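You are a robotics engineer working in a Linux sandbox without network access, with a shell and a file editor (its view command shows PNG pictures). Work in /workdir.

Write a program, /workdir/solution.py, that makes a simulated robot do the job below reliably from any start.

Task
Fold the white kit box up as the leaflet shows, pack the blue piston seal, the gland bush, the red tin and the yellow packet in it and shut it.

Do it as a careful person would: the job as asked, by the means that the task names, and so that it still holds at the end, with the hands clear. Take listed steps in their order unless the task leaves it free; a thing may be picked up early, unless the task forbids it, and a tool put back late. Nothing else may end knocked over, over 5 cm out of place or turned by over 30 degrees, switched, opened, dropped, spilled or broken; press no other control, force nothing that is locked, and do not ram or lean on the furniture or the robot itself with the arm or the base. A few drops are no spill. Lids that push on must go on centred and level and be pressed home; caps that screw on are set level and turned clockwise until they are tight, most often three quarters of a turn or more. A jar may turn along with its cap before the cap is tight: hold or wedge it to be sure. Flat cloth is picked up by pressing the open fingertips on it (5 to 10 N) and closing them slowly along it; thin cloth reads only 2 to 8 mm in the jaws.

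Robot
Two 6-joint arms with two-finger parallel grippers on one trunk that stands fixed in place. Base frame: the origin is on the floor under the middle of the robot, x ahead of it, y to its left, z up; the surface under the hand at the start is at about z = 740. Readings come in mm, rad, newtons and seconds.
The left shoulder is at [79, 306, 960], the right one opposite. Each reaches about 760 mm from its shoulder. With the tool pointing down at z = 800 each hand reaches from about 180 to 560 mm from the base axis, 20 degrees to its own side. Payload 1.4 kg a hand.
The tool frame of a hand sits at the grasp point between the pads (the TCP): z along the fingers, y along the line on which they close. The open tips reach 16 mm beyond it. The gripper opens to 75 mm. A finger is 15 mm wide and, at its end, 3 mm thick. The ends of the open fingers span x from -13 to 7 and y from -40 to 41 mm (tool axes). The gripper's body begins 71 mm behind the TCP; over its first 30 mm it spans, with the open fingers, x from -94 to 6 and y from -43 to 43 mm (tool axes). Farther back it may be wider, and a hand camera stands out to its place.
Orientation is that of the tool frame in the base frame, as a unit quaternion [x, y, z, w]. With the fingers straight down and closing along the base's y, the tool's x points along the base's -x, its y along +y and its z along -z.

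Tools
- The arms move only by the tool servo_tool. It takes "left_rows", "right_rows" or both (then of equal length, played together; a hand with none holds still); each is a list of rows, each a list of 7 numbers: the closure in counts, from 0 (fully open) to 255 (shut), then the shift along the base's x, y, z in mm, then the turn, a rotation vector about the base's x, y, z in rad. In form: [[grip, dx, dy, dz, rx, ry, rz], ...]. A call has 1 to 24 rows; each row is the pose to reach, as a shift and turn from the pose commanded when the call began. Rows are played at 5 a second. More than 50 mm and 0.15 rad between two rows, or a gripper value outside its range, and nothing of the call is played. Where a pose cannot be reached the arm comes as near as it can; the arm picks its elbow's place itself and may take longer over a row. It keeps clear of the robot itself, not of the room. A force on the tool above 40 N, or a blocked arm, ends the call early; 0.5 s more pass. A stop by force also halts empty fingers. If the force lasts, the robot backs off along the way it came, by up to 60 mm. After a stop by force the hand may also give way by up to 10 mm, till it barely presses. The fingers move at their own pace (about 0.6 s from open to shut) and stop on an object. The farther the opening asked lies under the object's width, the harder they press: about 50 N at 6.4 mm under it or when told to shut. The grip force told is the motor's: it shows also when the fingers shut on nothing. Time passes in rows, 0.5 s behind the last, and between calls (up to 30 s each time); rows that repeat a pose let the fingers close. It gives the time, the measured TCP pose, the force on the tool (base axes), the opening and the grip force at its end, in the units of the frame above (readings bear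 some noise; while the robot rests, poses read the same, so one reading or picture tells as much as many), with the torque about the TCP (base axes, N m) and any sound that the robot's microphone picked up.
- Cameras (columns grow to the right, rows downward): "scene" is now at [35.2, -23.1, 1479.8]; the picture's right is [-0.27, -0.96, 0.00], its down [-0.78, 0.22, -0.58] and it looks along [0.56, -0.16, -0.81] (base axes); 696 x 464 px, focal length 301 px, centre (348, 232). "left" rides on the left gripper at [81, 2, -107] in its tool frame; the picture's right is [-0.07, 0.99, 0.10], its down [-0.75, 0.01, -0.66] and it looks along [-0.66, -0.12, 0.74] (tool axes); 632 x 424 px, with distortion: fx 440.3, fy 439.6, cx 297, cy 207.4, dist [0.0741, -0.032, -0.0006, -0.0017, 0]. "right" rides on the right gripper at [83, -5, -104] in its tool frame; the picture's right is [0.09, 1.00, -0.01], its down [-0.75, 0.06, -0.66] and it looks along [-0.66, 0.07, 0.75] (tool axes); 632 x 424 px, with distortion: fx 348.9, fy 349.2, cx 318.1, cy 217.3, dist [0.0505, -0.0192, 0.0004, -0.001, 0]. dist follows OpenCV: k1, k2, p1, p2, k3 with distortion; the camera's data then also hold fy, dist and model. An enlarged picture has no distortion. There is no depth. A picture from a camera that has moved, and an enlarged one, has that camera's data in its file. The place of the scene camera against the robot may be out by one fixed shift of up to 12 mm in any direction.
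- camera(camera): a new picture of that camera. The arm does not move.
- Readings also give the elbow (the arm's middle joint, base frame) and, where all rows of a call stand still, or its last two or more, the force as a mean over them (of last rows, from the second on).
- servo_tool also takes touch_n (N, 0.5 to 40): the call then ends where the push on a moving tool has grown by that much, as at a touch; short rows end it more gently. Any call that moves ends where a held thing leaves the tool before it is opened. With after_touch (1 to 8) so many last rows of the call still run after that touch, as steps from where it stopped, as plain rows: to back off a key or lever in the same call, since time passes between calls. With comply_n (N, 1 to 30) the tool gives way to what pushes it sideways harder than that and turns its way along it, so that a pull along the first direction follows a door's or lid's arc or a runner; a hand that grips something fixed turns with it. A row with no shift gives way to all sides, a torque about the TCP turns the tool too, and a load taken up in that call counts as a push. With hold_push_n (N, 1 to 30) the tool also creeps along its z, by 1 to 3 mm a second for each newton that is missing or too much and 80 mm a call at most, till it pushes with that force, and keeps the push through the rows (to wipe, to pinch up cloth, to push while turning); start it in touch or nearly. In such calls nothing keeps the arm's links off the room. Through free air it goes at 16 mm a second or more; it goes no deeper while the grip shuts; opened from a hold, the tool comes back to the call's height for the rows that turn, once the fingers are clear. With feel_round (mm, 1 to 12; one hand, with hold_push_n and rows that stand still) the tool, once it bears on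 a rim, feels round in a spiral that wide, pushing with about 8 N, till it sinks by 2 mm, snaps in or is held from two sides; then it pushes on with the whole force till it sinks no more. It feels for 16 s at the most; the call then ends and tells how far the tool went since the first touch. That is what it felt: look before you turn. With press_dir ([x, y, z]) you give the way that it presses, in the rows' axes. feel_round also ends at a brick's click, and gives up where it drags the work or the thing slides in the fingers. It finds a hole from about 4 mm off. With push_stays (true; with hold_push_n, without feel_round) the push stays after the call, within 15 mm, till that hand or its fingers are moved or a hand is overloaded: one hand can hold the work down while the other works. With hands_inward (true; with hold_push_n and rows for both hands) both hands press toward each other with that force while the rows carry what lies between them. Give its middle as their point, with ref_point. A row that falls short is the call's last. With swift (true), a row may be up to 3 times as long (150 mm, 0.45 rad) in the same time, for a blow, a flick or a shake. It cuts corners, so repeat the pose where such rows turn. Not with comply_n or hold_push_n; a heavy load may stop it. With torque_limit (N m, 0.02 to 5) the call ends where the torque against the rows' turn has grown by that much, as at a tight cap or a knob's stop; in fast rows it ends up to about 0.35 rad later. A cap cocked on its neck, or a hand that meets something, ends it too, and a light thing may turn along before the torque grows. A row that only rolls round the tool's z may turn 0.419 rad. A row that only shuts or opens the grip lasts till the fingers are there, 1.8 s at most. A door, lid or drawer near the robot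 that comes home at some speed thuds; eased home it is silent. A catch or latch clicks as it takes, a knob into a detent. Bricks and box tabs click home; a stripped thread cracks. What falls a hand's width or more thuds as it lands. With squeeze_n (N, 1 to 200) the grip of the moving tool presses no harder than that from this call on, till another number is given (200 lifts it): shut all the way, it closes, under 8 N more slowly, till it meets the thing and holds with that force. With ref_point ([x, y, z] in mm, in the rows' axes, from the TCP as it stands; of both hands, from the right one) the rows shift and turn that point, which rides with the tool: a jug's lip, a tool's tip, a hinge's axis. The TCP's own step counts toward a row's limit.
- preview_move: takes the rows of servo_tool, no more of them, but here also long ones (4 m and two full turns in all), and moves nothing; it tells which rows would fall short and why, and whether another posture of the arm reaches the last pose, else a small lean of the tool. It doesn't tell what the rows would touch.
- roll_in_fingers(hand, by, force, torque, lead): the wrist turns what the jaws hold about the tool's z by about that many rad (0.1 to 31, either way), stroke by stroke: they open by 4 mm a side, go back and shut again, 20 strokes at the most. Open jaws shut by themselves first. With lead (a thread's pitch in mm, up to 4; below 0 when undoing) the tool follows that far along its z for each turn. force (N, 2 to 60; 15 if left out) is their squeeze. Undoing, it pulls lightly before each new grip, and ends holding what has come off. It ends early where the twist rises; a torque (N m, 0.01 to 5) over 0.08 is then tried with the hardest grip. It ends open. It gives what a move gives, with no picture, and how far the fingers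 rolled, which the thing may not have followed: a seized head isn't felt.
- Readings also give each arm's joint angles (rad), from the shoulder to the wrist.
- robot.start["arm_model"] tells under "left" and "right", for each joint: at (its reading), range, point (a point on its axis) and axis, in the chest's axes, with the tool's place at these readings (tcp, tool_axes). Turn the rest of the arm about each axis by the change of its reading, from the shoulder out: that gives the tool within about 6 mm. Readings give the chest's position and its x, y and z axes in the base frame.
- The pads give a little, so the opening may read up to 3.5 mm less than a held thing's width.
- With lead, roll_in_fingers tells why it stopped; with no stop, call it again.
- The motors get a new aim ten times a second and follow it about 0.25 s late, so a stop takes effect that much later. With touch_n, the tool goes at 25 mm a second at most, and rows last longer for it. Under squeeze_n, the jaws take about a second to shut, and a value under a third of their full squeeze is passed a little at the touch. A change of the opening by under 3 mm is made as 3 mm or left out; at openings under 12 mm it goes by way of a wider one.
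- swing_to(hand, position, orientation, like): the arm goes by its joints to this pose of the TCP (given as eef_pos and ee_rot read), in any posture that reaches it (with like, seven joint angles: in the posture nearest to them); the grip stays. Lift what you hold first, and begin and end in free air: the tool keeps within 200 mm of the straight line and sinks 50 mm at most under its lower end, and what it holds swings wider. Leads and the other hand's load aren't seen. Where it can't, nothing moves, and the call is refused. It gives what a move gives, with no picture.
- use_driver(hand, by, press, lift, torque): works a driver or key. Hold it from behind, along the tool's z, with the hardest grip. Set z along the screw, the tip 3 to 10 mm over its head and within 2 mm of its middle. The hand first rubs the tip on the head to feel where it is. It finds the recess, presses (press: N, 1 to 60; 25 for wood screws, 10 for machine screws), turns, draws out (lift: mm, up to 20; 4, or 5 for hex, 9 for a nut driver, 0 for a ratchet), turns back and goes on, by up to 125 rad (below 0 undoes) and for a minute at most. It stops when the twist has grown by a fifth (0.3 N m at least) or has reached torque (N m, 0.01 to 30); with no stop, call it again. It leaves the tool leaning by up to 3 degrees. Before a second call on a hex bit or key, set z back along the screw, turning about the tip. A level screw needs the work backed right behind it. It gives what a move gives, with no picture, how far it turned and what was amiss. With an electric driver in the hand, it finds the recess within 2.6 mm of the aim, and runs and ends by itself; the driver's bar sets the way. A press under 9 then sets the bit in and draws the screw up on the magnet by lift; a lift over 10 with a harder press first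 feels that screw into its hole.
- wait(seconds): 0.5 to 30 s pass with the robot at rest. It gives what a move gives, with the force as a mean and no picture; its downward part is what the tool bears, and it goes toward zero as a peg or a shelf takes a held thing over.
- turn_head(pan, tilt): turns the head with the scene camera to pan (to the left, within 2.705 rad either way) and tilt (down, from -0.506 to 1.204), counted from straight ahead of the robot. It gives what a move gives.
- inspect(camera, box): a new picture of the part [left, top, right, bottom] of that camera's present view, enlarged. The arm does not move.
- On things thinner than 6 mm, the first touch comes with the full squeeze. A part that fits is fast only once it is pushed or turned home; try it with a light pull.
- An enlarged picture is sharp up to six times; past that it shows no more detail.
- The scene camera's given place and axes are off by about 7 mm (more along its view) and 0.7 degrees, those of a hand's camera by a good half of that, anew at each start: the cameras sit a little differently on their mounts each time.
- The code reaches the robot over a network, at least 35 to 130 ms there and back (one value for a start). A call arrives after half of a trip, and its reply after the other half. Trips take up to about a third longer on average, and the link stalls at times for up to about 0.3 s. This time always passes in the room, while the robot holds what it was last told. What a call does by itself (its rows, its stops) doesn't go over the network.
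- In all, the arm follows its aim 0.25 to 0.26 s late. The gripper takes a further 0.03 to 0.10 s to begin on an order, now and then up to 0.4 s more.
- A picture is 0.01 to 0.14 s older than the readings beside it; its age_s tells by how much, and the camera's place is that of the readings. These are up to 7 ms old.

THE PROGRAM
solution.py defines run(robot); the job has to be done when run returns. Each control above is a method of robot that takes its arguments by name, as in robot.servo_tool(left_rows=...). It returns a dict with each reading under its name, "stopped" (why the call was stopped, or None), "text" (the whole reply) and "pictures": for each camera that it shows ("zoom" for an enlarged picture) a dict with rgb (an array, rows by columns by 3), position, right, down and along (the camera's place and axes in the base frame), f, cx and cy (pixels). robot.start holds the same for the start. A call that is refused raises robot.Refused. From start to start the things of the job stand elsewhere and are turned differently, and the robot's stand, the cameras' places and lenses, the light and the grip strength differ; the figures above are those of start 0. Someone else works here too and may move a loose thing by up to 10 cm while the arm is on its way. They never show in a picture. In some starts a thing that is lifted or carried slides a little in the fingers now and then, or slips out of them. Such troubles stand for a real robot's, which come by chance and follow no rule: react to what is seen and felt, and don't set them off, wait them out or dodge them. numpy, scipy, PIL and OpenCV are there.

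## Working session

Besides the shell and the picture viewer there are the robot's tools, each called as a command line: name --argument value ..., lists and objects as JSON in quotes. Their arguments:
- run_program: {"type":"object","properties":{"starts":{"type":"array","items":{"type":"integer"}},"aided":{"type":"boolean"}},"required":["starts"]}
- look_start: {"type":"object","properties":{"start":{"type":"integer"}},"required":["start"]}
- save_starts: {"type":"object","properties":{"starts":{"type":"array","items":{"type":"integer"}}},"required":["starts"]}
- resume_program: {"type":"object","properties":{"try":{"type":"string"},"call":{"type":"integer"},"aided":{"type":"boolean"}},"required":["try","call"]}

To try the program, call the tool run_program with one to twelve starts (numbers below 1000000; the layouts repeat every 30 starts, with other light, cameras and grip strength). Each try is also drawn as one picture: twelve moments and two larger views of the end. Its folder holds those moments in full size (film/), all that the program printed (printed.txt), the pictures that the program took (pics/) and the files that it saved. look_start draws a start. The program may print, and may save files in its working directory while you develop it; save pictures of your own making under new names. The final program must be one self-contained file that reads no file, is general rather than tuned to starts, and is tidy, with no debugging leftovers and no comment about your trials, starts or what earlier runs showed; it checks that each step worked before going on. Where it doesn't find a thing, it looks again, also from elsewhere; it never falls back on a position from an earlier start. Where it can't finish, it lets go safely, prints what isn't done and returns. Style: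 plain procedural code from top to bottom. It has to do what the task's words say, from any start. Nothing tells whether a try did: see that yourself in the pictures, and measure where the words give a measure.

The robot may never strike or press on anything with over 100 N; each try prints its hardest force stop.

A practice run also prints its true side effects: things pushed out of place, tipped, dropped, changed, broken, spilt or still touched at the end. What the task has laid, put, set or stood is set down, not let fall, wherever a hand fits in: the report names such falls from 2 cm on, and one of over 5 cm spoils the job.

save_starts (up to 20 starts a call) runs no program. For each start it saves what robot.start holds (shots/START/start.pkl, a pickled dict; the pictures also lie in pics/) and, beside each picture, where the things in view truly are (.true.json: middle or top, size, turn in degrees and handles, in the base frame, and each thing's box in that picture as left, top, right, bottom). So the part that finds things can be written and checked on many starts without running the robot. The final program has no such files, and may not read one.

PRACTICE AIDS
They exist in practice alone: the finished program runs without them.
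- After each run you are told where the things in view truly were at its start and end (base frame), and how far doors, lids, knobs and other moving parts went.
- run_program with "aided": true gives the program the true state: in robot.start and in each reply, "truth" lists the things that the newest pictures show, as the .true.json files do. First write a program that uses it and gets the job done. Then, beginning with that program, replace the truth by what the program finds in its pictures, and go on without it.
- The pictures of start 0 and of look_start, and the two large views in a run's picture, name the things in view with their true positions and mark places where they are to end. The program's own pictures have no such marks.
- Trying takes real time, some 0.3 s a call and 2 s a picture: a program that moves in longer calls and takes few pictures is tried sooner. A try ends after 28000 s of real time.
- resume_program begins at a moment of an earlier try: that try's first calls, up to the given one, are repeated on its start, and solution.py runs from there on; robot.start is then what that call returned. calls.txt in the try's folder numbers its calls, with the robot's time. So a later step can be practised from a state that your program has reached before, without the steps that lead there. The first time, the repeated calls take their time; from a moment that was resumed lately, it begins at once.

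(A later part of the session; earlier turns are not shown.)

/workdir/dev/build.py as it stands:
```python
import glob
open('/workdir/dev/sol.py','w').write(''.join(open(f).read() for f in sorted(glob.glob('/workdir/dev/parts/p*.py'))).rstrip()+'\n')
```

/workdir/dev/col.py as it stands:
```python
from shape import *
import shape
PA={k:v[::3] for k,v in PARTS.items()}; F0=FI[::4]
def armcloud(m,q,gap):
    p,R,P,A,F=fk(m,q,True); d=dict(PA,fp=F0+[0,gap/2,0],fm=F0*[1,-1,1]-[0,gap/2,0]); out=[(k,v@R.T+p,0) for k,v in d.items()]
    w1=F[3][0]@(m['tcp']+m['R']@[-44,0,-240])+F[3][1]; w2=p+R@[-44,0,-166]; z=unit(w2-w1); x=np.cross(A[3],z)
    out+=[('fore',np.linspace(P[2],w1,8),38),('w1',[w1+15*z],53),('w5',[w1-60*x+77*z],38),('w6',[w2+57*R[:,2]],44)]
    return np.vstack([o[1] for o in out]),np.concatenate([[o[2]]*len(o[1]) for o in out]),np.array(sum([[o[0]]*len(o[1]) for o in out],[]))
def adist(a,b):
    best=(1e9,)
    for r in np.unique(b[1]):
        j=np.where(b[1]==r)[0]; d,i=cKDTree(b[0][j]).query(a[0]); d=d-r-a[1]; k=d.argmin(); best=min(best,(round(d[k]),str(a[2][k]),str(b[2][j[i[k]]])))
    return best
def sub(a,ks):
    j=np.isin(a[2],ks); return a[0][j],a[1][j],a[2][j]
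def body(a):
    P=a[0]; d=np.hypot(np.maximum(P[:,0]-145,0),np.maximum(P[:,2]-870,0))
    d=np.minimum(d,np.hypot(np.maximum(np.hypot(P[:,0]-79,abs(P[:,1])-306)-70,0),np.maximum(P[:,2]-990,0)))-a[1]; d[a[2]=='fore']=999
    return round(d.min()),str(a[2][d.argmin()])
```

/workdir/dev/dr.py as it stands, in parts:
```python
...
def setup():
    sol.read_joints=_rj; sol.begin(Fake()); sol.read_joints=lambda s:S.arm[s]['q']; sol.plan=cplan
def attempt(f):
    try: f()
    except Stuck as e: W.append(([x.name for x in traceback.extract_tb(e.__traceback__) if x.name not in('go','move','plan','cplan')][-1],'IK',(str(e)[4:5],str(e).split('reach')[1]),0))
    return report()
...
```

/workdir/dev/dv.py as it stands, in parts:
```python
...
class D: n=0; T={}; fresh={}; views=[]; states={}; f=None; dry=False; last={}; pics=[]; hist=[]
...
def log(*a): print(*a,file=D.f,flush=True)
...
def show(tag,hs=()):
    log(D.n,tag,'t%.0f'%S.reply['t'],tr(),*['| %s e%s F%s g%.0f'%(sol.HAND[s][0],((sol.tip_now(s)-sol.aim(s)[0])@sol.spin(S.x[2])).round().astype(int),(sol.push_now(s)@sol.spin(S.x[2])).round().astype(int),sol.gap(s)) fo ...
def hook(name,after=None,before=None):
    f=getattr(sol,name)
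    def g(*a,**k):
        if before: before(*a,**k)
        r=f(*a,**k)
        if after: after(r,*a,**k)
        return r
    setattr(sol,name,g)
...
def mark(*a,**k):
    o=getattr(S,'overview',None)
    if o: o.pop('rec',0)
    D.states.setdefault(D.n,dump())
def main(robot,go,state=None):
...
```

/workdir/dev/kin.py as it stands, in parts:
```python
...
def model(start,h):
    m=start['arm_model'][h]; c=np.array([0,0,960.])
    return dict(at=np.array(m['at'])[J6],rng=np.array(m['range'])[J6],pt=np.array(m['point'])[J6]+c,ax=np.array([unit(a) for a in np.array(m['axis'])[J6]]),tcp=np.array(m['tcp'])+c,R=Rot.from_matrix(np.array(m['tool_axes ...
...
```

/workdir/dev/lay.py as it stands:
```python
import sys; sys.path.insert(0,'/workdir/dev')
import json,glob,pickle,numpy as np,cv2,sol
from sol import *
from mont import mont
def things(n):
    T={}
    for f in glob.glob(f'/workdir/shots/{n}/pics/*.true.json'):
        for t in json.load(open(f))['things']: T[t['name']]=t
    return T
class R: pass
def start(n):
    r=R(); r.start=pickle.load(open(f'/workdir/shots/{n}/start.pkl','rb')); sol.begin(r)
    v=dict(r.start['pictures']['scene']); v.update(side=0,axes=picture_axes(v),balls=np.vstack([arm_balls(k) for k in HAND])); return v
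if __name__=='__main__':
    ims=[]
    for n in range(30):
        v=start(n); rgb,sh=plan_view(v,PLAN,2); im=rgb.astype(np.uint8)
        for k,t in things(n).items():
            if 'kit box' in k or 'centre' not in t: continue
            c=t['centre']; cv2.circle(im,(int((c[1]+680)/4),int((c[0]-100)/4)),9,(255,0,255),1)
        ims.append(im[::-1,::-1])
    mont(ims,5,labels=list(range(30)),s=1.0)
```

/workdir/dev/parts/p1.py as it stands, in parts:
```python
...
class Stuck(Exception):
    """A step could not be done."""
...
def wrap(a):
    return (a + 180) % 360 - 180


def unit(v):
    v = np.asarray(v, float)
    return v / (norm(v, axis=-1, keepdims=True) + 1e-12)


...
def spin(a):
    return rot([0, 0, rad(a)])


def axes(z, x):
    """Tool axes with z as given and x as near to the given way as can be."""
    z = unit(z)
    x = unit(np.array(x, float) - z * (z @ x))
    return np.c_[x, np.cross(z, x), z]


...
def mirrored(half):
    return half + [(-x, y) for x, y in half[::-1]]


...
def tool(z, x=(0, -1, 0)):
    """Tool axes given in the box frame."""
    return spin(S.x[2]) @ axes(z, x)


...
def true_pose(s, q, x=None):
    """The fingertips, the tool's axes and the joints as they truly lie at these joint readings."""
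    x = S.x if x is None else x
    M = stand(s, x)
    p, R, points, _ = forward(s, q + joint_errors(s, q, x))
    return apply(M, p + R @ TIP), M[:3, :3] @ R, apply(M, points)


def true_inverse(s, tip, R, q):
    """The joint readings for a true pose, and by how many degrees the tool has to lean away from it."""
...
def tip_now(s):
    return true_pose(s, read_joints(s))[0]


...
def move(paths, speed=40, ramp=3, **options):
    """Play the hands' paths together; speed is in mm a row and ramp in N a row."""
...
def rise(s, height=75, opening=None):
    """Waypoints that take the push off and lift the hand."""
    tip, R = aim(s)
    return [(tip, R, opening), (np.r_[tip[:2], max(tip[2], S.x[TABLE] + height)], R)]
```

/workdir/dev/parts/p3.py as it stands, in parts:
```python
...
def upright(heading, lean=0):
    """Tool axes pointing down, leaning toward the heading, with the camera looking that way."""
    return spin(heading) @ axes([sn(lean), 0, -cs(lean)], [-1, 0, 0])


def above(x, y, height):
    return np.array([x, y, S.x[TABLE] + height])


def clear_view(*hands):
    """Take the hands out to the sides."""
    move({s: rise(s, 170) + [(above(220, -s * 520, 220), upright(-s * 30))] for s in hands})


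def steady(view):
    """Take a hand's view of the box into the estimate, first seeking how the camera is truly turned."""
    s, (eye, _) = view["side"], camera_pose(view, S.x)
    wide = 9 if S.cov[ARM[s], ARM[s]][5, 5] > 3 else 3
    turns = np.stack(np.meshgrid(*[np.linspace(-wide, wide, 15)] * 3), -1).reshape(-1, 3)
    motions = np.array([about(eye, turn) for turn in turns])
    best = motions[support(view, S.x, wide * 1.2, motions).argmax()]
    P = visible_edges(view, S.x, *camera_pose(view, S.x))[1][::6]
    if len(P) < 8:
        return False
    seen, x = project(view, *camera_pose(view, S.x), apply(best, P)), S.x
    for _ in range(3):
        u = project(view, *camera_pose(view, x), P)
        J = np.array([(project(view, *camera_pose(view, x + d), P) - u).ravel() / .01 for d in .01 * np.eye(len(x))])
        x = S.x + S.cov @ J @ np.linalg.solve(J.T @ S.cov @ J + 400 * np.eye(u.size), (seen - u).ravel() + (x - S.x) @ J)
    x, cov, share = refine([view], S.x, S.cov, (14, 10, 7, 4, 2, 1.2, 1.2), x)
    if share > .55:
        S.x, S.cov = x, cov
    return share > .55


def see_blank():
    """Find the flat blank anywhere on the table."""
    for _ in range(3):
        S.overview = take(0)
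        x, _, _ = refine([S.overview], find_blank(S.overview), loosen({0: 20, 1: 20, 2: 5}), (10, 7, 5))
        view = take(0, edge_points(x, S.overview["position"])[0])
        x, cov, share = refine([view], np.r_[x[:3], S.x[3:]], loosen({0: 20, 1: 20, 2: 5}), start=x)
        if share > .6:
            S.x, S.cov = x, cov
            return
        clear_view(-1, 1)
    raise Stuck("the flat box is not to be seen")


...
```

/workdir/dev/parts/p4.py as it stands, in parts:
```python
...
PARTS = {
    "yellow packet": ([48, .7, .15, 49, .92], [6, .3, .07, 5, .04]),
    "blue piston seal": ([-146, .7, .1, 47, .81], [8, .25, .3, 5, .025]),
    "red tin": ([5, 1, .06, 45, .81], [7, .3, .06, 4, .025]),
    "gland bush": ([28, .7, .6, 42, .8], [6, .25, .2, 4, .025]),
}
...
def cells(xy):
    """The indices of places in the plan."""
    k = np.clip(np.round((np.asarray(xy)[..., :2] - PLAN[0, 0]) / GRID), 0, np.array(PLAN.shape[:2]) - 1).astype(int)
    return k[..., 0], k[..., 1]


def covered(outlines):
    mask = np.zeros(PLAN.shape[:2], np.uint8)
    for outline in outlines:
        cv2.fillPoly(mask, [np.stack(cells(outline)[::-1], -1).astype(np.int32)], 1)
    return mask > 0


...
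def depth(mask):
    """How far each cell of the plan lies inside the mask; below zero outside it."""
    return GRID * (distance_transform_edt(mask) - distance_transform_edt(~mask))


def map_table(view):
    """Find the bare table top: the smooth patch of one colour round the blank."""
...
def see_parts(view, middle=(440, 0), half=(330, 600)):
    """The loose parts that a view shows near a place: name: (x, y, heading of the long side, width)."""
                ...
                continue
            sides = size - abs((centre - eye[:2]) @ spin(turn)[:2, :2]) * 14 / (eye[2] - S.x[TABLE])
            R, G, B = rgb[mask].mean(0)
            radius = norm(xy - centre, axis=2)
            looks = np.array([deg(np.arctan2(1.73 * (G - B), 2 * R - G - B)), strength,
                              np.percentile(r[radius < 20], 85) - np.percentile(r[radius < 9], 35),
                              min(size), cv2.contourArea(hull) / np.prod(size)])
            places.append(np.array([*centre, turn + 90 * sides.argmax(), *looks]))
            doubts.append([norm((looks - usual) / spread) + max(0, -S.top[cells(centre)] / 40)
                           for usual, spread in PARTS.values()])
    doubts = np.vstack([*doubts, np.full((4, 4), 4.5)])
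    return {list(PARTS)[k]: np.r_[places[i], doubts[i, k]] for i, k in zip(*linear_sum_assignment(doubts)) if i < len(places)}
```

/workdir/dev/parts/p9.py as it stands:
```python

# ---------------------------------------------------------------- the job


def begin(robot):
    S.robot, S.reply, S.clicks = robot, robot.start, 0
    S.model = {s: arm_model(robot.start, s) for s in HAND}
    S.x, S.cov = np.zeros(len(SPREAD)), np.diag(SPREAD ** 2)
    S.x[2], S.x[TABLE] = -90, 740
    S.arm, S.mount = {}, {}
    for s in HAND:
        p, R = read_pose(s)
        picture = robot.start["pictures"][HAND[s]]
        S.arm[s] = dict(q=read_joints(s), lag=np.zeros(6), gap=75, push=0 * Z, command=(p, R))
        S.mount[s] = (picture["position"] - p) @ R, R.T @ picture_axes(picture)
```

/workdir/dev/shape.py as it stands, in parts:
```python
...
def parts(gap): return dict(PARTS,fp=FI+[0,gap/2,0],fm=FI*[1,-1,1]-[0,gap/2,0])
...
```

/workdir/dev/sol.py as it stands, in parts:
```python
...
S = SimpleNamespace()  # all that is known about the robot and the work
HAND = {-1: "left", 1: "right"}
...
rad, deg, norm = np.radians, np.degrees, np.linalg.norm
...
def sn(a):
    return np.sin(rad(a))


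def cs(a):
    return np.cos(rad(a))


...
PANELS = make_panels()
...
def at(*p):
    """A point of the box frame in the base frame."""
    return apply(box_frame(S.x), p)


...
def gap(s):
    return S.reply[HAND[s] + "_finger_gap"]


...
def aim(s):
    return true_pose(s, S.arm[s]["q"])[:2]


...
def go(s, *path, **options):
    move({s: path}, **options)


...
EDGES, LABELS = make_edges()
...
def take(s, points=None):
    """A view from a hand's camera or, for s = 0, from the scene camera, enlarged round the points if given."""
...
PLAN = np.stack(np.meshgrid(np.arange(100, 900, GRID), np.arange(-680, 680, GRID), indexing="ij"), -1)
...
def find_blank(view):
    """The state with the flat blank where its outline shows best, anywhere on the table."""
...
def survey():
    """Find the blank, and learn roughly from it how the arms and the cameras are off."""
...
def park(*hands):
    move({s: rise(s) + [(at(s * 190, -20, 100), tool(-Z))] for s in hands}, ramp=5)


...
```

View /tmp/a.png

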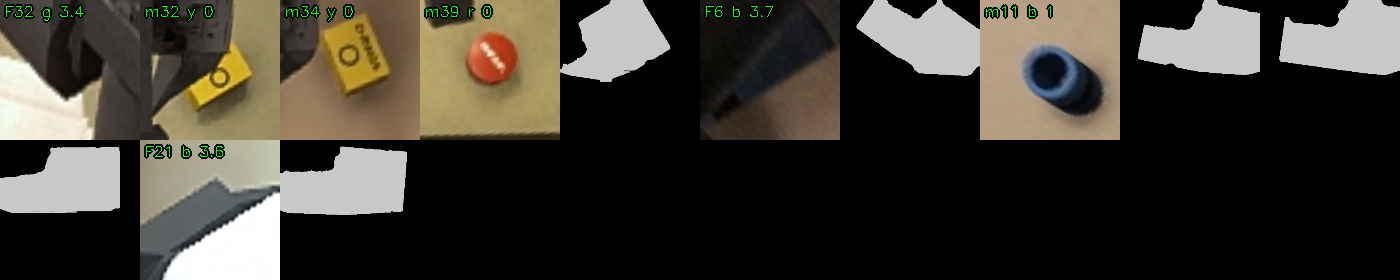

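```bash
cd /workdir && python3 - <<'E'
p='/workdir/dev/parts/p4.py'; s=open(p).read()
s=s.replace("([48, .7, .15, 49, .92], [6, .3, .07, 5, .04])","([48, .75, .21, 49, .93], [6, .3, .1, 5, .04])").replace("([-146, .7, .1, 47, .81], [8, .25, .3, 5, .025])","([-146, .7, .25, 47, .81], [8, .25, .35, 5, .025])").replace("([5, 1, .06, 45, .81], [7, .3, .06, 4, .025])","([5, 1.05, .09, 45, .81], [7, .3, .07, 5, .025])").replace("([28, .7, .6, 42, .8], [6, .25, .2, 4, .025])","([28, .65, .62, 42, .8], [6, .25, .25, 4, .025])")
s=s.replace('''            doubts.append([norm((looks - usual) / spread) + max(0, -S.top[cells(centre)] / 40)
                           for usual, spread in PARTS.values()])''','''            odd = np.clip(-S.top[cells(centre)] / 40, 0, 1.5) + 1 - shows[mask].mean()
            doubts.append([norm((looks - usual) / spread) + odd for usual, spread in PARTS.values()])''')
s+='''

def find_parts(names):
    """Look for parts on the table: from the head, then with the hands out of the way, then from the hands."""
    missing = set(names)
    for k, spot in enumerate([None, None, (75, 270, 100), (-20, 290, -110), (30, 300, 30), (-30, 330, -30), None]):
        if spot:
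            for s in HAND:
                travel(s, above(*shoulder(s), 170) + spin(-s * spot[0])[:, 0] * spot[1], upright(-s * spot[2], -20))
        elif k:
            clear_view(-1, 1)
        for s in HAND if spot else [0]:
            for name, place in see_parts(take(s)).items():
                if name in missing and all(norm(place[:2] - S.parts[n][:2]) > 30 for n in set(names) - missing):
                    S.parts[name] = place
                    missing.remove(name)
        if not missing:
            return
    raise Stuck(f"the {' and the '.join(missing)} cannot be found")


# ---------------------------------------------------------------- moving the parts

CORNERS = np.array([(x, k * y, z) for k in (-1, 1)  # of the gripper's body and its camera, from the fingertips
                    for x, y, z in [(-94, 60, -80), (6, 60, -80), (115, 22, -121), (115, 22, -166)]], float)


def shoulder(s):
    return S.model[s]["point"][0][:2]


def trunk_room(s, tip, R):
    """By how much a hand clears the robot's trunk and its shoulder."""
    P = tip + CORNERS @ R.T
    return min(np.hypot(np.maximum(P[:, 0] - 145, 0), np.maximum(P[:, 2] - 870, 0)).min(),
               norm(P[:, :2] - shoulder(s), axis=1).min() - 90) - 28


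def posture(s, tip, R):
    """Joint angles for a pose with the tool downward, and by how many degrees they miss its axes."""
    bearing = deg(np.arctan2(*(tip[:2] - 200 * R[:2, 2] - shoulder(s))[::-1]))
    roll = wrap(bearing - deg(np.arctan2(-R[1, 0], -R[0, 0])))
    return true_inverse(s, tip, R, rad([bearing, 25, 100, 55, 90, np.clip(roll, -110, 110)]))


def travel(s, tip, R, opening=None, speed=45):
    """Swing a hand round its shoulder to a pose, keeping its height."""
    path, start = [], aim(s)[0]
    for u, q in zip(np.linspace(0, 1, 5)[1:], np.linspace(S.arm[s]["q"], posture(s, tip, R)[0], 5)[1:]):
        p, Q, _ = true_pose(s, q)
        p[2] = start[2] + (tip[2] - start[2]) * u
        while trunk_room(s, p, Q) < 0 and u < 1:
            p[0] += 10
        path.append((p, Q, opening))
    go(s, *path, speed=speed)


def settle(s):
    """Make up for what friction has left between the fingertips and their aim."""
    tip, R = aim(s)
    for _ in range(2):
        if norm(tip - tip_now(s)) > 2.5:
            go(s, (aim(s)[0] + np.clip(.8 * (tip - tip_now(s)), -6, 6), R))


def approach(s, name, place, leans=(15, 0, 28, 40, -15), across=None):
    """The tool axes with which a part is best taken or put at a place, across a given heading if any."""
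    tip, options = above(*place[:2], 5), []
    others = np.array([p[:2] for k, p in S.parts.items() if k != name])
    bearing = deg(np.arctan2(*(place[:2] - shoulder(s))[::-1]))
    for rank, lean in enumerate(leans):
        for turn in range(0, 360, 15):
            heading = turn + (bearing if across is None else across)
            R = upright(heading, lean)
            cost = 15 * rank + abs(wrap(heading - bearing)) / 4
            cost += 0 if across is None else [0, 50, 150, 400, 300, 200, 120][min(turn % 180, -turn % 180) // 15]
            cost += np.clip(15 - S.top[cells(tip + CORNERS[::4] @ R.T)], 0, 60).sum() * (cs(heading) > -.2)
            cost += 4 * sum(np.maximum(45 - norm(others - (tip + k * R[:, 1])[:2], axis=1), 0).sum() for k in (-42, 42))
            options.append((cost, R))
    for _, R in sorted(options, key=lambda option: option[0]):
        if all(trunk_room(s, p, R) > 0 and posture(s, p, R)[1] < 2 for p in (tip, tip + 35 * Z)):
            return R


def long_side(name):
    return S.parts[name][2] if name == "yellow packet" else None


def look_closely(s, name):
    """Hover near a part till the hand's camera shows it where it was expected."""
    for _ in range(3):
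        place = S.parts[name]
        way = place[:2] - shoulder(s)
        short = max(0, norm(way) - 440)
        spot = place[:2] - short * unit(way)
        R = approach(s, name, spot, (0, -15), None if short else long_side(name))
        if R is None:
            break
        R = upright(deg(np.arctan2(way[1], way[0]))) if short else R
        tip = above(*spot, 70 + .2 * short)
        go(s, *rise(s, 70))
        travel(s, tip + R[:, 0] * np.clip(trunk_room(s, tip, R), 0, 30), R, 75)
        S.parts[name] = see_parts(take(s), place[:2], (140, 140)).get(name, place)
        if S.parts[name] is place:
            break
        if norm(S.parts[name][:2] - place[:2]) < 20:
            return
    raise Stuck(f"the {name} is not where it was seen")


def check_grip(s, name):
    if not 24 < gap(s) < 68:
        raise Stuck(f"the {name} is not in the jaws")


def pick(s, name, R):
    tip = above(*S.parts[name][:2], 6)
    travel(s, tip + 45 * Z, R, 75)
    go(s, (tip + 22 * Z, R), speed=12)
    settle(s)
    go(s, (aim(s)[0] - 22 * Z, R), speed=10)
    go(s, *[(*aim(s), 0)] * 6, squeeze_n=9)
    check_grip(s, name)
    S.held[s] = name


def put(s, name, tip, R, height):
    """Carry a part at a height to its place, set it down and let go."""
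    go(s, *rise(s, height), speed=20)
    travel(s, above(*tip[:2], height), R, speed=30)
    check_grip(s, name)
    go(s, (tip + 24 * Z, R), speed=15)
    settle(s)
    go(s, (aim(s)[0] - 24 * Z, R), (aim(s)[0] - 24 * Z, R, 0, -2.5 * Z), speed=8)
    check_grip(s, name)
    go(s, *[(*aim(s), min(75, gap(s) + 14))] * 3, squeeze_n=200)
    del S.held[s]
    go(s, *rise(s, 75), speed=20)
    S.parts[name] = np.array([*tip[:2], deg(np.arctan2(R[1, 0], R[0, 0]))])


def hand_for(name):
    return -1 if S.parts[name][1] > 0 else 1


def set_aside(name, needed):
    """Move a part to a bare spot within easy reach, outside the room that the box needs."""
    s = hand_for(name)
    look_closely(s, name)
    way = PLAN - shoulder(s)
    lack = [45 - S.top, depth(needed) + 45, abs(norm(way, axis=2) - 335) - 85, 270 - PLAN[..., 0],
            (10 - S.top[cells(PLAN + 100 * unit(way))]) / 10, 120 + s * PLAN[..., 1]]
    lack += [95 - norm(PLAN - p[:2], axis=2) for k, p in S.parts.items() if k != name]
    cost = 20 * np.maximum(lack, 0).sum(0) + norm(PLAN - S.parts[name][:2], axis=2) + norm(PLAN - [360, -s * 330], axis=2)
    spot = PLAN.reshape(-1, 2)[cost.argmin()]
    R = approach(s, name, S.parts[name], across=long_side(name))
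    Q = None if R is None else approach(s, name, spot, [deg(np.arcsin(-R[2, 0]))])
    if Q is None:
        raise Stuck(f"the {name} is out of reach")
    pick(s, name, R)
    put(s, name, above(*spot, 6), Q, 42)


# ---------------------------------------------------------------- bringing the blank in front of the robot


def placed(pose, points):
    """Points of the box frame on the table, with the box at a pose (x, y, yaw)."""
    return np.array(points, float)[..., :2] @ spin(pose[2])[:2, :2].T + pose[:2]


def choose_place():
    """The pose nearest to the middle between the arms at which the blank lies clear on the table."""
    poses = np.stack(np.meshgrid([415, 428, 440], np.arange(-130, 90, 10), np.arange(-102, -77, 3)), -1).reshape(-1, 3)
    return min(poses.astype(float), key=lambda pose: (((pose - [428, 0, -90]) / [6, 22, 3]) ** 2).sum()
               + 2 * max(0, 22 - S.top[cells(placed(pose, EDGES[:, 1:3]))].min()))


def route(goal):
    """The poses through which the blank is drawn to the goal, a stroke each."""
    turn = wrap(goal[2] - S.x[2])
    if abs(turn) < 62:
        return [goal]
    cost = 3 * np.maximum(255 - S.top, 0) + norm(PLAN - [460, 0], axis=2)
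    middle = PLAN.reshape(-1, 2)[cost.argmin()]
    return [np.r_[placed(np.r_[middle, yaw], (0, -60)), yaw]
            for yaw in S.x[2] + np.linspace(0, turn, int(abs(turn) / 58) + 2)] + [goal]


def between(a, b, n):
    return np.linspace(a[:3], np.r_[b[:2], a[2] + wrap(b[2] - a[2])], n)


def drag(goal):
    """Slide the blank to a pose under the fingertips of both hands."""
    poses, paths = between(S.x, goal, 7), {}
    for s in HAND:
        spot = spin(-90 - poses[3, 2])[:2, 0] * s * 62 + [0, 25]
        R, tips = axes([sn(14), s * sn(28), -cs(28)], [-1, -s * .45, 0]), [above(*placed(pose, spot), 4) for pose in poses]
        go(s, *rise(s, 70))
        travel(s, tips[0] + 60 * Z, R, 0)
        paths[s] = [(tips[0] + 12 * Z, R), (tips[0], R), (tips[0], R, 0, -6 * Z)]
        paths[s] += [(tip, R, 0, 3.3 * way - 6 * Z) for tip, way in zip(tips, unit(np.gradient(tips, axis=0)))]
        paths[s] += [(tips[-1], R, 0, -6 * Z), (tips[-1], R), (tips[-1] + 30 * Z, R)]
    move(paths, speed=12)
    S.x[:3] = goal
    move({s: [(aim(s)[0] + [-30, -s * 130, 60], aim(s)[1])] for s in HAND})


def work_room(pose):
    return covered([placed(pose, mirrored([(150, -190), (178, -120), (178, 230), (90, 300)]))])


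def make_room():
    """Set aside what is in the way and slide the blank to where both hands can work on it."""
    goal = S.place
    for _ in range(9):
        if norm(S.x[:2] - goal[:2]) < 12 and abs(wrap(S.x[2] - goal[2])) < 4:
            steps = []
        else:
            steps = route(goal)
        needed = work_room(goal) | covered([placed(pose, panel[3]) for a, b in zip([S.x] + steps, steps)
                                            for pose in between(a, b, 9) for panel in PANELS.values()])
        for name in sorted(PARTS, key=lambda name: -abs(S.parts[name][1])):
            if depth(needed)[cells(S.parts[name])] > -30:
                stand_back(-hand_for(name))
                set_aside(name, needed)
        if not steps:
            return
        drag(steps[len(steps) > 1 and norm(steps[0][:2] - S.x[:2]) < 40])
        see_blank()
    raise Stuck("the blank does not slide to its place")
'''
s=s.replace("drag(steps[len(steps) > 1 and norm(steps[0][:2] - S.x[:2]) < 40])","drag(steps[1] if len(steps) > 1 and norm(steps[0][:2] - S.x[:2]) < 40 else steps[0])")
open(p,'w').write(s)

p='/workdir/dev/parts/p3.py'; s=open(p).read()
s=s.replace('''def steady(view):''','''def stand_back(s):
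    """Take a hand out of the other one's way."""
    if -s * aim(s)[0][1] < 260:
        go(s, *rise(s, 90))
        travel(s, above(330, -s * 330, 120), upright(0))


def steady(view):''')
s=s.replace('''    see_blank()
    for x, y, height''','''    see_blank()
    map_table(S.overview)
    S.place = choose_place()
    find_parts(PARTS)
    for x, y, height''')
s+='''

def calibrate():
    """Look at the blank from the postures of the work to come, to learn exactly where the fingertips are."""
    park(-1, 1)
    for x, y, height, inward, ahead, camera in [(125, -90, 60, 10, 0, 125), (125, -110, 50, 22, 12, 90), (75, -40, 45, 31, 12, 25),
                                                (120, 150, 70, 55, 5, 0), (110, 170, 50, 30, 20, 0), (130, -20, 70, 0, 0, 0)]:
        move({s: [(at(s * x, y, height), tool([-s * sn(inward), sn(ahead), -cs(inward)], [s * sn(camera), -cs(camera), 0]), 75)]
              for s in HAND})
        for s in HAND:
            if not steady(take(s)):
                see_blank()
'''
open(p,'w').write(s)
p='/workdir/dev/parts/p9.py'; s=open(p).read()
s=s.replace("S.arm, S.mount = {}, {}","S.arm, S.mount, S.parts, S.held = {}, {}, {}, {}")
open(p,'w').write(s)
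E
python3 dev/build.py
cat > /tmp/t.py <<'E'
import sys,time; sys.path.insert(0,'/workdir/dev')
from dr import *
import lay
sol.take=lambda *a:None; sol.see_blank=lambda:None; sol.steady=lambda v:True
sol.see_parts=lambda *a:{k:v.copy() for k,v in S.parts.items()}
_d=sol.drag
def dd(g): N.append(1); _d(g)
sol.drag=dd
import dr
for n in range(30):
    sol.read_joints=dr._rj
    v=lay.start(n); T=lay.things(n); S.x[3]=T['white kit box']['foot_top_z'][0]; x=S.x=find_blank(v); map_table(v)
    setup(); S.x=x; S.place=choose_place(); S.parts={k:np.array(T[k]['centre'][:2]+[T[k]['yaw']]) for k in PARTS}; P0=dict(S.parts); N=[]
    r=attempt(lambda:(clear_view(-1,1),make_room(),calibrate()))
    print(n,S.place,len(N),[(k[0],*S.parts[k][:2].astype(int).tolist()) for k in PARTS if S.parts[k] is not P0[k]],r,flush=True)
E
python3 /tmp/t.py
```

```text
Traceback (most recent call last):
  File "/workdir/dev/dr.py", line 33, in attempt
    try: f()
         ~^^
  File "/tmp/t.py", line 14, in <lambda>
    r=attempt(lambda:(clear_view(-1,1),make_room(),calibrate()))
                                       ~~~~~~~~~^^
  File "/workdir/dev/sol.py", line 1065, in make_room
    set_aside(name, needed)
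    ~~~~~~~~~^^^^^^^^^^^^^^
  File "/workdir/dev/sol.py", line 998, in set_aside
    pick(s, name, R)
    ~~~~^^^^^^^^^^^^
  File "/workdir/dev/sol.py", line 961, in pick
    check_grip(s, name)
    ~~~~~~~~~~^^^^^^^^^
  File "/workdir/dev/sol.py", line 951, in check_grip
    raise Stuck(f"the {name} is not in the jaws")
sol.Stuck: the gland bush is not in the jaws

During handling of the above exception, another exception occurred:

Traceback (most recent call last):
  File "/tmp/t.py", line 14, in <module>
    r=attempt(lambda:(clear_view(-1,1),make_room(),calibrate()))
  File "/workdir/dev/dr.py", line 34, in attempt
    except Stuck as e: W.append(([x.name for x in traceback.extract_tb(e.__traceback__) if x.name not in('go','move','plan','cplan')][-1],'IK',(str(e)[4:5],str(e).split('reach')[1]),0))
                                                                                                                                                            ~~~~~~~~~~~~~~~~~~~~~^^^
IndexError: list index out of range
```

```bash
cd /workdir && sed -i "s/(str(e)\[4:5\],str(e).split('reach')\[1\])/(str(e)[4:],)/" dev/dr.py && sed -i 's/^_d=sol.drag/sol.check_grip=lambda *a:None; _d=sol.drag/' /tmp/t.py && python3 /tmp/t.py 2>&1 | tr -d "'"
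```

```text
0 [428. -80. -99.] 4 [(r, 336, 256), (g, 424, 292)] 
1 [428.   0. -90.] 1 [(b, 404, -272), (g, 320, -224)] 
2 [440. -30. -84.] 1 [] 
3 [ 440. -120.  -90.] 1 [(r, 308, -340), (g, 472, 224)] 
4 [415.  20. -90.] 4 [(y, 368, -284), (b, 460, -252), (g, 428, 500)] 
5 [428.   0. -90.] 1 [] 
6 [415.  30. -84.] 1 [(y, 452, -196), (r, 356, -208)] drag body 15,cam,6
7 [440.  50. -90.] 1 [(g, 460, -200)] 
8 [ 428. -100.  -96.] 1 [] 
9 [428.  40. -99.] 1 [] 
10 [428.   0. -90.] 1 [(y, 364, -328)] 
11 [ 440. -130.  -90.] 1 [(r, 440, -356)] 
12 [440. -50. -96.] 1 [(r, 312, -264)] 
13 [440.   0. -90.] 1 [(b, 388, -276), (r, 440, 420)] 
14 [415.  30. -87.] 1 [(r, 352, -312), (g, 360, 340)] 
15 [428.   0. -93.] 1 [(y, 356, 296)] 
16 [428. -20. -93.] 1 [(y, 364, -384)] 
17 [428. -80. -90.] 1 [(y, 296, -388), (b, 364, -320)] 
18 [ 415. -130.  -93.] 1 [(g, 340, -352)] 
19 [ 428. -130. -102.] 1 [(y, 348, -344)] 
20 [ 440. -110.  -90.] 1 [(y, 468, -336), (g, 372, -336)] 
21 [428.  80. -84.] 1 [(r, 340, -228)] 
22 [415. -50. -93.] 1 [] 
23 [428.   0. -90.] 1 [(y, 348, -224)] 
24 [440.  30. -90.] 0 [(y, 372, 328), (r, 683, -3), (g, 408, -264)] set_aside IK red tin is out of reach,0
25 [415. -10. -96.] 1 [(y, 328, -260)] 
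26 [428.   0. -90.] 1 [(r, 388, 224), (g, 464, -260)] 
27 [415.  60. -87.] 1 [(y, 288, -196), (r, 420, 492)] 
28 [ 440.   80. -102.] 1 [(g, 364, 328)] 
29 [415. -10. -93.] 1 [(b, 364, -320)] 
```

```bash
cd /workdir && cat > /tmp/t2.py <<'E'
import sys,time; sys.path.insert(0,'/workdir/dev')
from dr import *
setup()
for l,z in [(0,6),(15,6),(28,6),(40,6),(45,6),(48,10),(50,18),(55,30),(70,18)]:
    print(l,z,max(r for r in range(300,800,3) if posture(1,above(60+r,-300,z),upright(0,l))[1]<.5),min(r for r in range(60,500,5) if posture(1,above(60+r,-300,z),upright(0,l))[1]<.5))
print(S.mount)
E
python3 /tmp/t2.py | head -12
```

```text
0 6 489 65
15 6 558 130
28 6 615 195
40 6 666 250
45 6 684 270
48 10 696 280
50 18 702 285
55 30 720 305
70 18 753 430
{-1: (array([  86.3,    8. , -106.4]), array([[-0.1, -0.8, -0.6],
       [ 1. , -0.1, -0.1],
       [-0. , -0.6,  0.8]])), 1: (array([  82.6,  -11.7, -109.8]), array([[ 0.1, -0.8, -0.6],
```

```bash
cd /workdir && python3 - <<'E'
p='/workdir/dev/parts/p4.py'; s=open(p).read()
s=s.replace('''def set_aside(name, needed):''','''def draw_near(s, name):
    """Draw a part that the jaws cannot reach toward the shoulder under the fingertips."""
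    way, top = np.r_[unit(S.parts[name][:2] - shoulder(s)), 0], above(*S.parts[name][:2], 19)
    R = axes(way * sn(58) - Z * cs(58), s * np.cross(way, Z) - .6 * Z)
    travel(s, top - 30 * way + 35 * Z, R, 0)
    go(s, (top + 12 * Z, R), (top, R, 0, -5 * Z), *[(top - d * way, R, 0, -5 * Z - 3 * way) for d in (0, 110)],
       (top - 110 * way, R), (top - 110 * way + 50 * Z, R), speed=10)
    S.parts[name][:2] -= 100 * way[:2]


def set_aside(name, needed):''')
s=s.replace('''    look_closely(s, name)
    way = PLAN''','''    look_closely(s, name)
    if approach(s, name, S.parts[name]) is None:
        draw_near(s, name)
        look_closely(s, name)
    way = PLAN''')
a=s.index('    poses = np.stack(np.meshgrid([415'); b=s.index('def route')
s=s[:a]+'''    poses = np.stack(np.meshgrid([420, 430, 440, 452], np.arange(-130, 70, 10), np.arange(-102, -77, 3)), -1)
    lid, front = EDGES[EDGES[:, 2] > 0, 1:3], [(-48, -180), (48, -170)]
    return min(poses.reshape(-1, 3).astype(float), key=lambda pose: (((pose - [430, 0, -90]) / [12, 22, 3]) ** 2).sum()
               + 2 * max(0, 22 - S.top[cells(placed(pose, lid))].min()) + max(0, 12 - S.top[cells(placed(pose, front))].min()))


'''+s[b:]
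open(p,'w').write(s)
E
python3 dev/build.py; sed -i 's/for n in range(30)/for n in (24,2,9,11,20,28)/' /tmp/t.py; python3 /tmp/t.py 2>&1 | tr -d "'"
cat >> dev/dv.py <<'E'
def tp(name):
    t=D.T.get(name); return np.array(t['centre'][:2]+[t['yaw']]) if t else np.zeros(3)
def gauge():
    b=D.T.get(''); return S.x[:4]-(b['centre'][:2]+[b['yaw'],b['foot_top_z'][0]]) if b else S.x[:4]
def table_hooks():
    hook('steady',lambda r,v:None if r else log(D.n,'unsteady',v['side'],'%.2f'%D.share))
    hook('see_blank',lambda r:log(D.n,'blank %.2f'%D.share,S.x[:3]))
    hook('find_parts',lambda r,n:log(D.n,'place',S.place,[(k[0],(S.parts[k][:2]-tp(k)[:2]).round().tolist(),round(S.parts[k][-1],1).item()) for k in n]))
    hook('look_closely',lambda r,s,k:log(D.n,'close',k[0],S.parts[k][:2]-D.p[:2],S.parts[k][2:].round(2).tolist()),lambda s,k:setattr(D,'p',S.parts[k].copy()))
    hook('pick',lambda r,s,*a:show('pick',[s]))
    hook('put',lambda r,s,k,*a:log(D.n,'put',S.parts[k],tp(k)))
    hook('drag',lambda r,g:log(D.n,'drag',g))
    for n in ('make_room','calibrate'): hook(n,lambda r,n=n:(mark(),log(D.n,n,'t%.0f'%S.reply['t'],gauge())))
E
cat > solution.py <<'E'
import sys; sys.path.insert(0,'/workdir/dev')
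import sol,dv
from dv import *
def run(robot): main(robot,go)
def go():
    table_hooks()
    sol.survey(); mark(); sol.make_room(); sol.calibrate()
E
```

```text
24 [452.  20. -93.] 1 [(y, 372, 328), (r, 476, -332), (g, 408, -264)] 
2 [440. -20. -87.] 1 [] 
9 [420.  20. -90.] 1 [(r, 272, -132)] 
11 [ 430. -100.  -90.] 1 [(r, 432, -328)] 
20 [ 440. -100.  -96.] 1 [(y, 460, -328), (g, 364, -328)] 
28 [452. -10. -90.] 1 [(r, 376, -264), (g, 332, 216)] 
```

run_program --starts '[24,4,19]' --aided true

```text
start 24: the program ran to its end; ended at 34 s after 28 calls; force stops 0; side effects: none; picture: runs/062_start24/film.png
truly, at the start (base frame, mm): white kit box middle [436.0, 140.0, 737.0], turned -72.0 degrees; blue piston seal middle [426.0, 407.0, 745.0], turned -107.0 degrees; white kit box inside top [438.0, 141.0, 739.0], turned -72.0 degrees; gland bush middle [540.0, -82.0, 745.0], turned 10.0 degrees; red tin middle [683.0, -3.0, 745.0], turned 155.0 degrees; yellow packet middle [521.0, 332.0, 745.0], turned 76.0 degrees; white kit box left front ear middle [309.0, 214.0, 737.0], turned to -0.0 degrees (shut 90.0, open 0.0); white kit box left side middle [403.0, 244.0, 737.0], turned to 0.0 degrees (shut 90.0, open 0.0); white kit box front wall middle [344.0, 111.0, 737.0], turned to -0.0 degrees (shut 90.0, open 0.0); white kit box wall top middle [319.0, 103.0, 737.0], turned to -0.0 degrees (shut 90.0, open 0.0); white kit box inner wall middle [295.0, 95.0, 737.0], turned to 0.0 degrees (shut 90.0, open 0.0); white kit box left back ear middle [495.0, 273.0, 737.0], turned to 0.0 degrees (shut 90.0, open 0.0); white kit box back wall middle [529.0, 170.0, 737.0], turned to -0.0 degrees (shut 90.0, open 0.0); white kit box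 right front ear middle [375.0, 6.0, 737.0], turned to -0.0 degrees (shut 90.0, open 0.0); white kit box right side middle [469.0, 36.0, 737.0], turned to 0.0 degrees (shut 90.0, open 0.0); white kit box left lid wing middle [589.0, 292.0, 737.0], turned to 0.0 degrees (shut 90.0, open 0.0)
truly, at the end (base frame, mm): white kit box middle [436.0, 140.0, 737.0], turned -72.0 degrees; blue piston seal middle [426.0, 407.0, 745.0], turned -107.0 degrees; white kit box inside top [438.0, 141.0, 739.0], turned -72.0 degrees; gland bush middle [542.0, -85.0, 745.0], turned 7.0 degrees; red tin middle [683.0, -3.0, 745.0], turned 155.0 degrees; yellow packet middle [521.0, 332.0, 745.0], turned 76.0 degrees; white kit box left side middle [403.0, 244.0, 737.0], turned to 0.0 degrees (shut 90.0, open 0.0); white kit box left front ear middle [309.0, 214.0, 737.0], turned to -0.0 degrees (shut 90.0, open 0.0); white kit box left back ear middle [495.0, 273.0, 737.0], turned to 0.0 degrees (shut 90.0, open 0.0); white kit box front wall middle [344.0, 111.0, 737.0], turned to -0.0 degrees (shut 90.0, open 0.0); white kit box right front ear middle [375.0, 6.0, 737.0], turned to -0.0 degrees (shut 90.0, open 0.0); white kit box wall top middle [319.0, 103.0, 737.0], turned to -0.0 degrees (shut 90.0, open 0.0); white kit box inner wall middle [295.0, 95.0, 737.0], turned to 0.0 degrees (shut 90.0, open 0.0); white kit box back wall middle [529.0, 170.0, 737.0], turned to -0.0 degrees (shut 90.0, open 0.0); white kit box left lid wing middle [589.0, 292.0, 737.0], turned to 0.0 degrees (shut 90.0, open 0.0); white kit box right side middle [469.0, 36.0, 737.0], turned to 0.0 degrees (shut 90.0, open 0.0)
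truly, parts that move: white kit box left front ear turns from 90 (shut) to 0 (open) degrees: -0 at the start, -0 to -0 on the way, -0 at the end; white kit box left side turns from 90 (shut) to 0 (open) degrees: 0 at the start, 0 to 0 on the way, 0 at the end; white kit box front wall turns from 90 (shut) to 0 (open) degrees: -0 at the start, -0 to -0 on the way, -0 at the end; white kit box wall top turns from 90 (shut) to 0 (open) degrees: -0 at the start, -0 to -0 on the way, -0 at the end; white kit box inner wall turns from 90 (shut) to 0 (open) degrees: 0 at the start, 0 to 0 on the way, 0 at the end; white kit box left back ear turns from 90 (shut) to 0 (open) degrees: 0 at the start, 0 to 0 on the way, 0 at the end; white kit box back wall turns from 90 (shut) to 0 (open) degrees: -0 at the start, -0 to -0 on the way, -0 at the end; white kit box right front ear turns from 90 (shut) to 0 (open) degrees: -0 at the start, -0 to -0 on the way, -0 at the end

start 4: the program ran to its end; ended at 181 s after 124 calls; force stops 0; side effects: none; picture: runs/062_start4/film.png
truly, at the start (base frame, mm): white kit box middle [497.0, 154.0, 745.0], turned 73.0 degrees; blue piston seal middle [431.0, -16.0, 753.0], turned -36.0 degrees; white kit box inside top [495.0, 155.0, 747.0], turned 73.0 degrees; gland bush middle [471.0, 398.0, 753.0], turned -109.0 degrees; red tin middle [373.0, 420.0, 753.0], turned 175.0 degrees; yellow packet middle [388.0, -164.0, 753.0], turned -157.0 degrees; white kit box right lid wing middle [344.0, 306.0, 745.0], turned to 0.0 degrees (shut 90.0, open 0.0); white kit box lid middle [317.0, 211.0, 745.0], turned to 0.0 degrees (shut 90.0, open 0.0); white kit box right back ear middle [437.0, 287.0, 745.0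], turned to 0.0 degrees (shut 90.0, open 0.0); white kit box back wall middle [404.0, 183.0, 745.0], turned to -0.0 degrees (shut 90.0, open 0.0); white kit box lid flap middle [234.0, 237.0, 745.0], turned to 0.0 degrees (shut 90.0, open 0.0); white kit box left back ear middle [372.0, 79.0, 745.0], turned to 0.0 degrees (shut 90.0, open 0.0); white kit box left lid wing middle [285.0, 117.0, 745.0], turned to 0.0 degrees (shut 90.0, open 0.0); white kit box right side middle [529.0, 259.0, 745.0], turned to 0.0 degrees (shut 90.0, open 0.0); white kit box left side middle [464.0, 50.0, 745.0], turned to 0.0 degrees (shut 90.0, open 0.0); white kit box right front ear middle [624.0, 229.0, 745.0], turned to -0.0 degrees (shut 90.0, open 0.0)
truly, at the end (base frame, mm): white kit box middle [452.0, -23.0, 745.0], turned -48.0 degrees; blue piston seal middle [455.0, -283.0, 753.0], turned -72.0 degrees; white kit box inside top [453.0, -22.0, 747.0], turned -48.0 degrees; gland bush middle [471.0, 398.0, 753.0], turned -109.0 degrees; red tin middle [373.0, 420.0, 753.0], turned 175.0 degrees; yellow packet middle [365.0, -280.0, 753.0], turned -177.0 degrees; white kit box right front ear middle [451.0, -170.0, 745.0], turned to 0.0 degrees (shut 90.0, open 0.0); white kit box left lid wing middle [526.0, 179.0, 745.0], turned to 0.1 degrees (shut 90.0, open 0.0); white kit box left back ear middle [449.0, 123.0, 745.0], turned to 0.1 degrees (shut 90.0, open 0.0); white kit box inner wall middle [342.0, -122.0, 745.0], turned to 0.0 degrees (shut 90.0, open 0.0); white kit box wall top middle [361.0, -105.0, 745.0], turned to 0.0 degrees (shut 90.0, open 0.0); white kit box front wall middle [380.0, -88.0, 745.0], turned to 0.0 degrees (shut 90.0, open 0.0); white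 kit box right side middle [525.0, -104.0, 745.0], turned to 0.1 degrees (shut 90.0, open 0.0); white kit box left side middle [378.0, 58.0, 745.0], turned to 0.0 degrees (shut 90.0, open 0.0); white kit box lid middle [591.0, 104.0, 745.0], turned to -0.0 degrees (shut 90.0, open 0.0); white kit box back wall middle [523.0, 42.0, 745.0], turned to -0.0 degrees (shut 90.0, open 0.0)
truly, parts that move: white kit box right lid wing turns from 90 (shut) to 0 (open) degrees: 0 at the start, 0 to 0 on the way, 0 at the end; white kit box lid turns from 90 (shut) to 0 (open) degrees: 0 at the start, 0 to 0 on the way, -0 at the end; white kit box right back ear turns from 90 (shut) to 0 (open) degrees: 0 at the start, 0 to 0 on the way, 0 at the end; white kit box back wall turns from 90 (shut) to 0 (open) degrees: -0 at the start, -0 to -0 on the way, -0 at the end; white kit box lid flap turns from 90 (shut) to 0 (open) degrees: 0 at the start, 0 to 0 on the way, 0 at the end; white kit box left back ear turns from 90 (shut) to 0 (open) degrees: 0 at the start, 0 to 0.1 on the way, 0.1 at the end; white kit box left lid wing turns from 90 (shut) to 0 (open) degrees: 0 at the start, 0 to 0.1 on the way, 0.1 at the end; white kit box right side turns from 90 (shut) to 0 (open) degrees: 0 at the start, 0 to 0.1 on the way, 0.1 at the end

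start 19: the program ran to its end; ended at 158 s after 104 calls; force stops 0; side effects: none; picture: runs/062_start19/film.png
truly, at the start (base frame, mm): white kit box middle [507.0, -129.0, 746.0], turned -120.0 degrees; blue piston seal middle [487.0, 108.0, 752.0], turned -118.0 degrees; white kit box inside top [508.0, -130.0, 747.0], turned -120.0 degrees; gland bush middle [387.0, 191.0, 753.0], turned 19.0 degrees; red tin middle [445.0, -426.0, 753.0], turned 14.0 degrees; yellow packet middle [306.0, -287.0, 753.0], turned 54.0 degrees; white kit box inner wall middle [379.0, -54.0, 746.0], turned to 0.0 degrees (shut 90.0, open 0.0); white kit box right front ear middle [366.0, -173.0, 746.0], turned to -0.0 degrees (shut 90.0, open 0.0); white kit box wall top middle [401.0, -67.0, 746.0], turned to -0.0 degrees (shut 90.0, open 0.0); white kit box right side middle [452.0, -223.0, 746.0], turned to 0.0 degrees (shut 90.0, open 0.0); white kit box front wall middle [423.0, -80.0, 746.0], turned to -0.0 degrees (shut 90.0, open 0.0); white kit box left front ear middle [476.0, 15.0, 746.0], turned to -0.0 degrees (shut 90.0, open 0.0); white kit box right back ear middle [535.0, -272.0, 746.0], turned to 0.0 degrees (shut 90.0, open 0.0); white kit box left side middle [562.0, -35.0, 746.0], turned to 0.0 degrees (shut 90.0, open 0.0); white kit box back wall middle [590.0, -178.0, 746.0], turned to -0.0 degrees (shut 90.0, open 0.0); white kit box right lid wing middle [622.0, -311.0, 746.0], turned to 0.0 degrees (shut 90.0, open 0.0)
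truly, at the end (base frame, mm): white kit box middle [425.0, -129.0, 746.0], turned -111.0 degrees; blue piston seal middle [487.0, 108.0, 752.0], turned -118.0 degrees; white kit box inside top [426.0, -130.0, 747.0], turned -111.0 degrees; gland bush middle [387.0, 191.0, 753.0], turned 19.0 degrees; red tin middle [445.0, -426.0, 753.0], turned 14.0 degrees; yellow packet middle [343.0, -346.0, 753.0], turned -9.0 degrees; white kit box left front ear middle [371.0, 8.0, 746.0], turned to 0.0 degrees (shut 90.0, open 0.0); white kit box right back ear middle [476.0, -266.0, 746.0], turned to 0.0 degrees (shut 90.0, open 0.0); white kit box left side middle [464.0, -27.0, 746.0], turned to 0.0 degrees (shut 90.0, open 0.0); white kit box right side middle [386.0, -231.0, 746.0], turned to 0.0 degrees (shut 90.0, open 0.0); white kit box right lid wing middle [568.0, -290.0, 746.0], turned to 0.0 degrees (shut 90.0, open 0.0); white kit box front wall middle [334.0, -95.0, 746.0], turned to 0.0 degrees (shut 90.0, open 0.0); white kit box wall top middle [310.0, -86.0, 746.0], turned to -0.0 degrees (shut 90.0, open 0.0); white kit box inner wall middle [286.0, -77.0, 746.0], turned to -0.0 degrees (shut 90.0, open 0.0); white kit box left back ear middle [553.0, -62.0, 746.0], turned to 0.0 degrees (shut 90.0, open 0.0); white kit box right front ear middle [293.0, -196.0, 746.0], turned to 0.0 degrees (shut 90.0, open 0.0)
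truly, parts that move: white kit box inner wall turns from 90 (shut) to 0 (open) degrees: 0 at the start, 0 to 0 on the way, -0 at the end; white kit box right front ear turns from 90 (shut) to 0 (open) degrees: -0 at the start, -0 to -0 on the way, 0 at the end; white kit box wall top turns from 90 (shut) to 0 (open) degrees: -0 at the start, -0 to -0 on the way, -0 at the end; white kit box right side turns from 90 (shut) to 0 (open) degrees: 0 at the start, 0 to 0 on the way, 0 at the end; white kit box front wall turns from 90 (shut) to 0 (open) degrees: -0 at the start, -0 to -0 on the way, 0 at the end; white kit box left front ear turns from 90 (shut) to 0 (open) degrees: -0 at the start, -0 to -0 on the way, 0 at the end; white kit box right back ear turns from 90 (shut) to 0 (open) degrees: 0 at the start, 0 to 0 on the way, 0 at the end; white kit box left side turns from 90 (shut) to 0 (open) degrees: 0 at the start, 0 to 0 on the way, 0 at the end
```

```bash
cd /workdir && tail -n 60 runs/062_*/log.txt | cut -c1-220
```

```text
==> runs/062_start19/log.txt <==
4 blank 0.95 [ 498.  -118.8 -120.3]
5 place [ 420. -130. -102.] [('y', [-7.0, 11.0], 1.4), ('b', [-7.0, 10.0], 1.3), ('r', [-5.0, 10.0], 1.1), ('g', [-9.0, 8.0], 1.1)]
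20 close y [ 1.  -7.9] [53.84, 45.95, 0.78, 0.18, 47.16, 0.97, 1.23]
25 pick t32 [507, -129, -120, 0]  | r e[ 1 -3 -2] F[0 0 2] g44
31 put [ 340. -344.  171.] [ 343. -346.   -9.]
38 drag [ 420. -130. -102.]
40 blank 0.96 [ 428.6 -127.5 -115.6]
46 drag [ 420. -130. -102.]
48 blank 0.96 [ 425.8 -126.7 -114. ]
54 drag [ 420. -130. -102.]
56 blank 0.97 [ 423.5 -127.9 -113.2]
62 drag [ 420. -130. -102.]
64 blank 0.95 [ 422.2 -127.7 -112.4]
70 drag [ 420. -130. -102.]
72 blank 0.97 [ 421.2 -126.8 -112.1]
78 drag [ 420. -130. -102.]
80 blank 0.96 [ 420.5 -127.4 -111.7]
86 drag [ 420. -130. -102.]
88 blank 0.95 [ 419.9 -126.9 -111.5]
94 drag [ 420. -130. -102.]
96 blank 0.96 [ 419.6 -127.4 -111.2]
102 drag [ 420. -130. -102.]
104 blank 0.96 [ 419.7 -127.4 -111.1]
STUCK the blank does not slide to its place ['make_room']
104 end real195 t157 [425, -129, -111, 0] 

==> runs/062_start24/log.txt <==
4 blank 0.95 [449.9 139.5 -71.7]
5 place [452.  30. -90.] [('y', [14.0, 2.0], 1.9), ('b', [13.0, -0.0], 1.5), ('r', [20.0, 4.0], 1.7), ('g', [15.0, 5.0], 1.5)]
20 close g [-12.   -7.2] [26.57, 30.08, 0.98, 0.79, 39.13, 0.78, 1.88]
25 pick t30 [436, 140, -72, 0]  | r e[ 1 -4 -3] F[0 0 1] g47
STOP 26 stopped in row 3 (right hand): the held thing left the tool; the commanded pose is now the measured one
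STUCK the gland bush is not in the jaws ['make_room', 'set_aside', 'put', 'check_grip']
28 end real42 t34 [436, 140, -72, 0] 

==> runs/062_start4/log.txt <==
4 blank 0.95 [485.7 142.7  71.9]
5 place [430.   0. -90.] [('y', [-11.0, -9.0], 1.8), ('b', [-11.0, -9.0], 1.0), ('r', [-4.0, -7.0], 1.3), ('g', [-11.0, -13.0], 2.0)]
20 close y [10.5  6.1] [22.83, 53.18, 0.56, 0.2, 47.9, 0.94, 1.13]
25 pick t30 [497, 154, 73, 0]  | r e[-2  3 -3] F[0 0 2] g44
32 put [ 368. -284. -177.] [ 365. -280. -177.]
35 close b [11.6  8.4] [138.37, -145.56, 0.55, 0.3, 52.63, 0.81, 1.29]
41 pick t51 [497, 154, 73, 0]  | r e[-1  2 -3] F[0 0 1] g52
47 put [ 464.  -288.  -178.3] [ 455. -283.  -72.]
54 drag [521.  -18.7  71.9]
56 blank 0.92 [515.3  -3.   66.3]
63 drag [478.7 -58.2  14.2]
65 blank 0.95 [498.9 -57.5  40.5]
71 drag [460.9 -59.9  -3. ]
73 blank 0.96 [493.9 -66.   30.3]
79 drag [453.8 -59.1  -9.8]
81 blank 0.95 [485.1 -65.8  20.4]
88 drag [429.7 -49.3 -34.8]
90 blank 0.94 [469.8 -67.6   3.7]
97 drag [423.  -43.8 -43.1]
99 blank 0.95 [456.3 -61.8  -9.6]
105 drag [418.2 -38.7 -49.8]
107 blank 0.96 [449.9 -56.8 -19.2]
113 drag [415.1 -34.8 -54.6]
115 blank 0.94 [438.7 -48.3 -30. ]
122 drag [430.   0. -90.]
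124 blank 0.96 [444.4 -30.1 -48.4]
STUCK the blank does not slide to its place ['make_room']
124 end real230 t180 [452, -23, -48, 0] 
```

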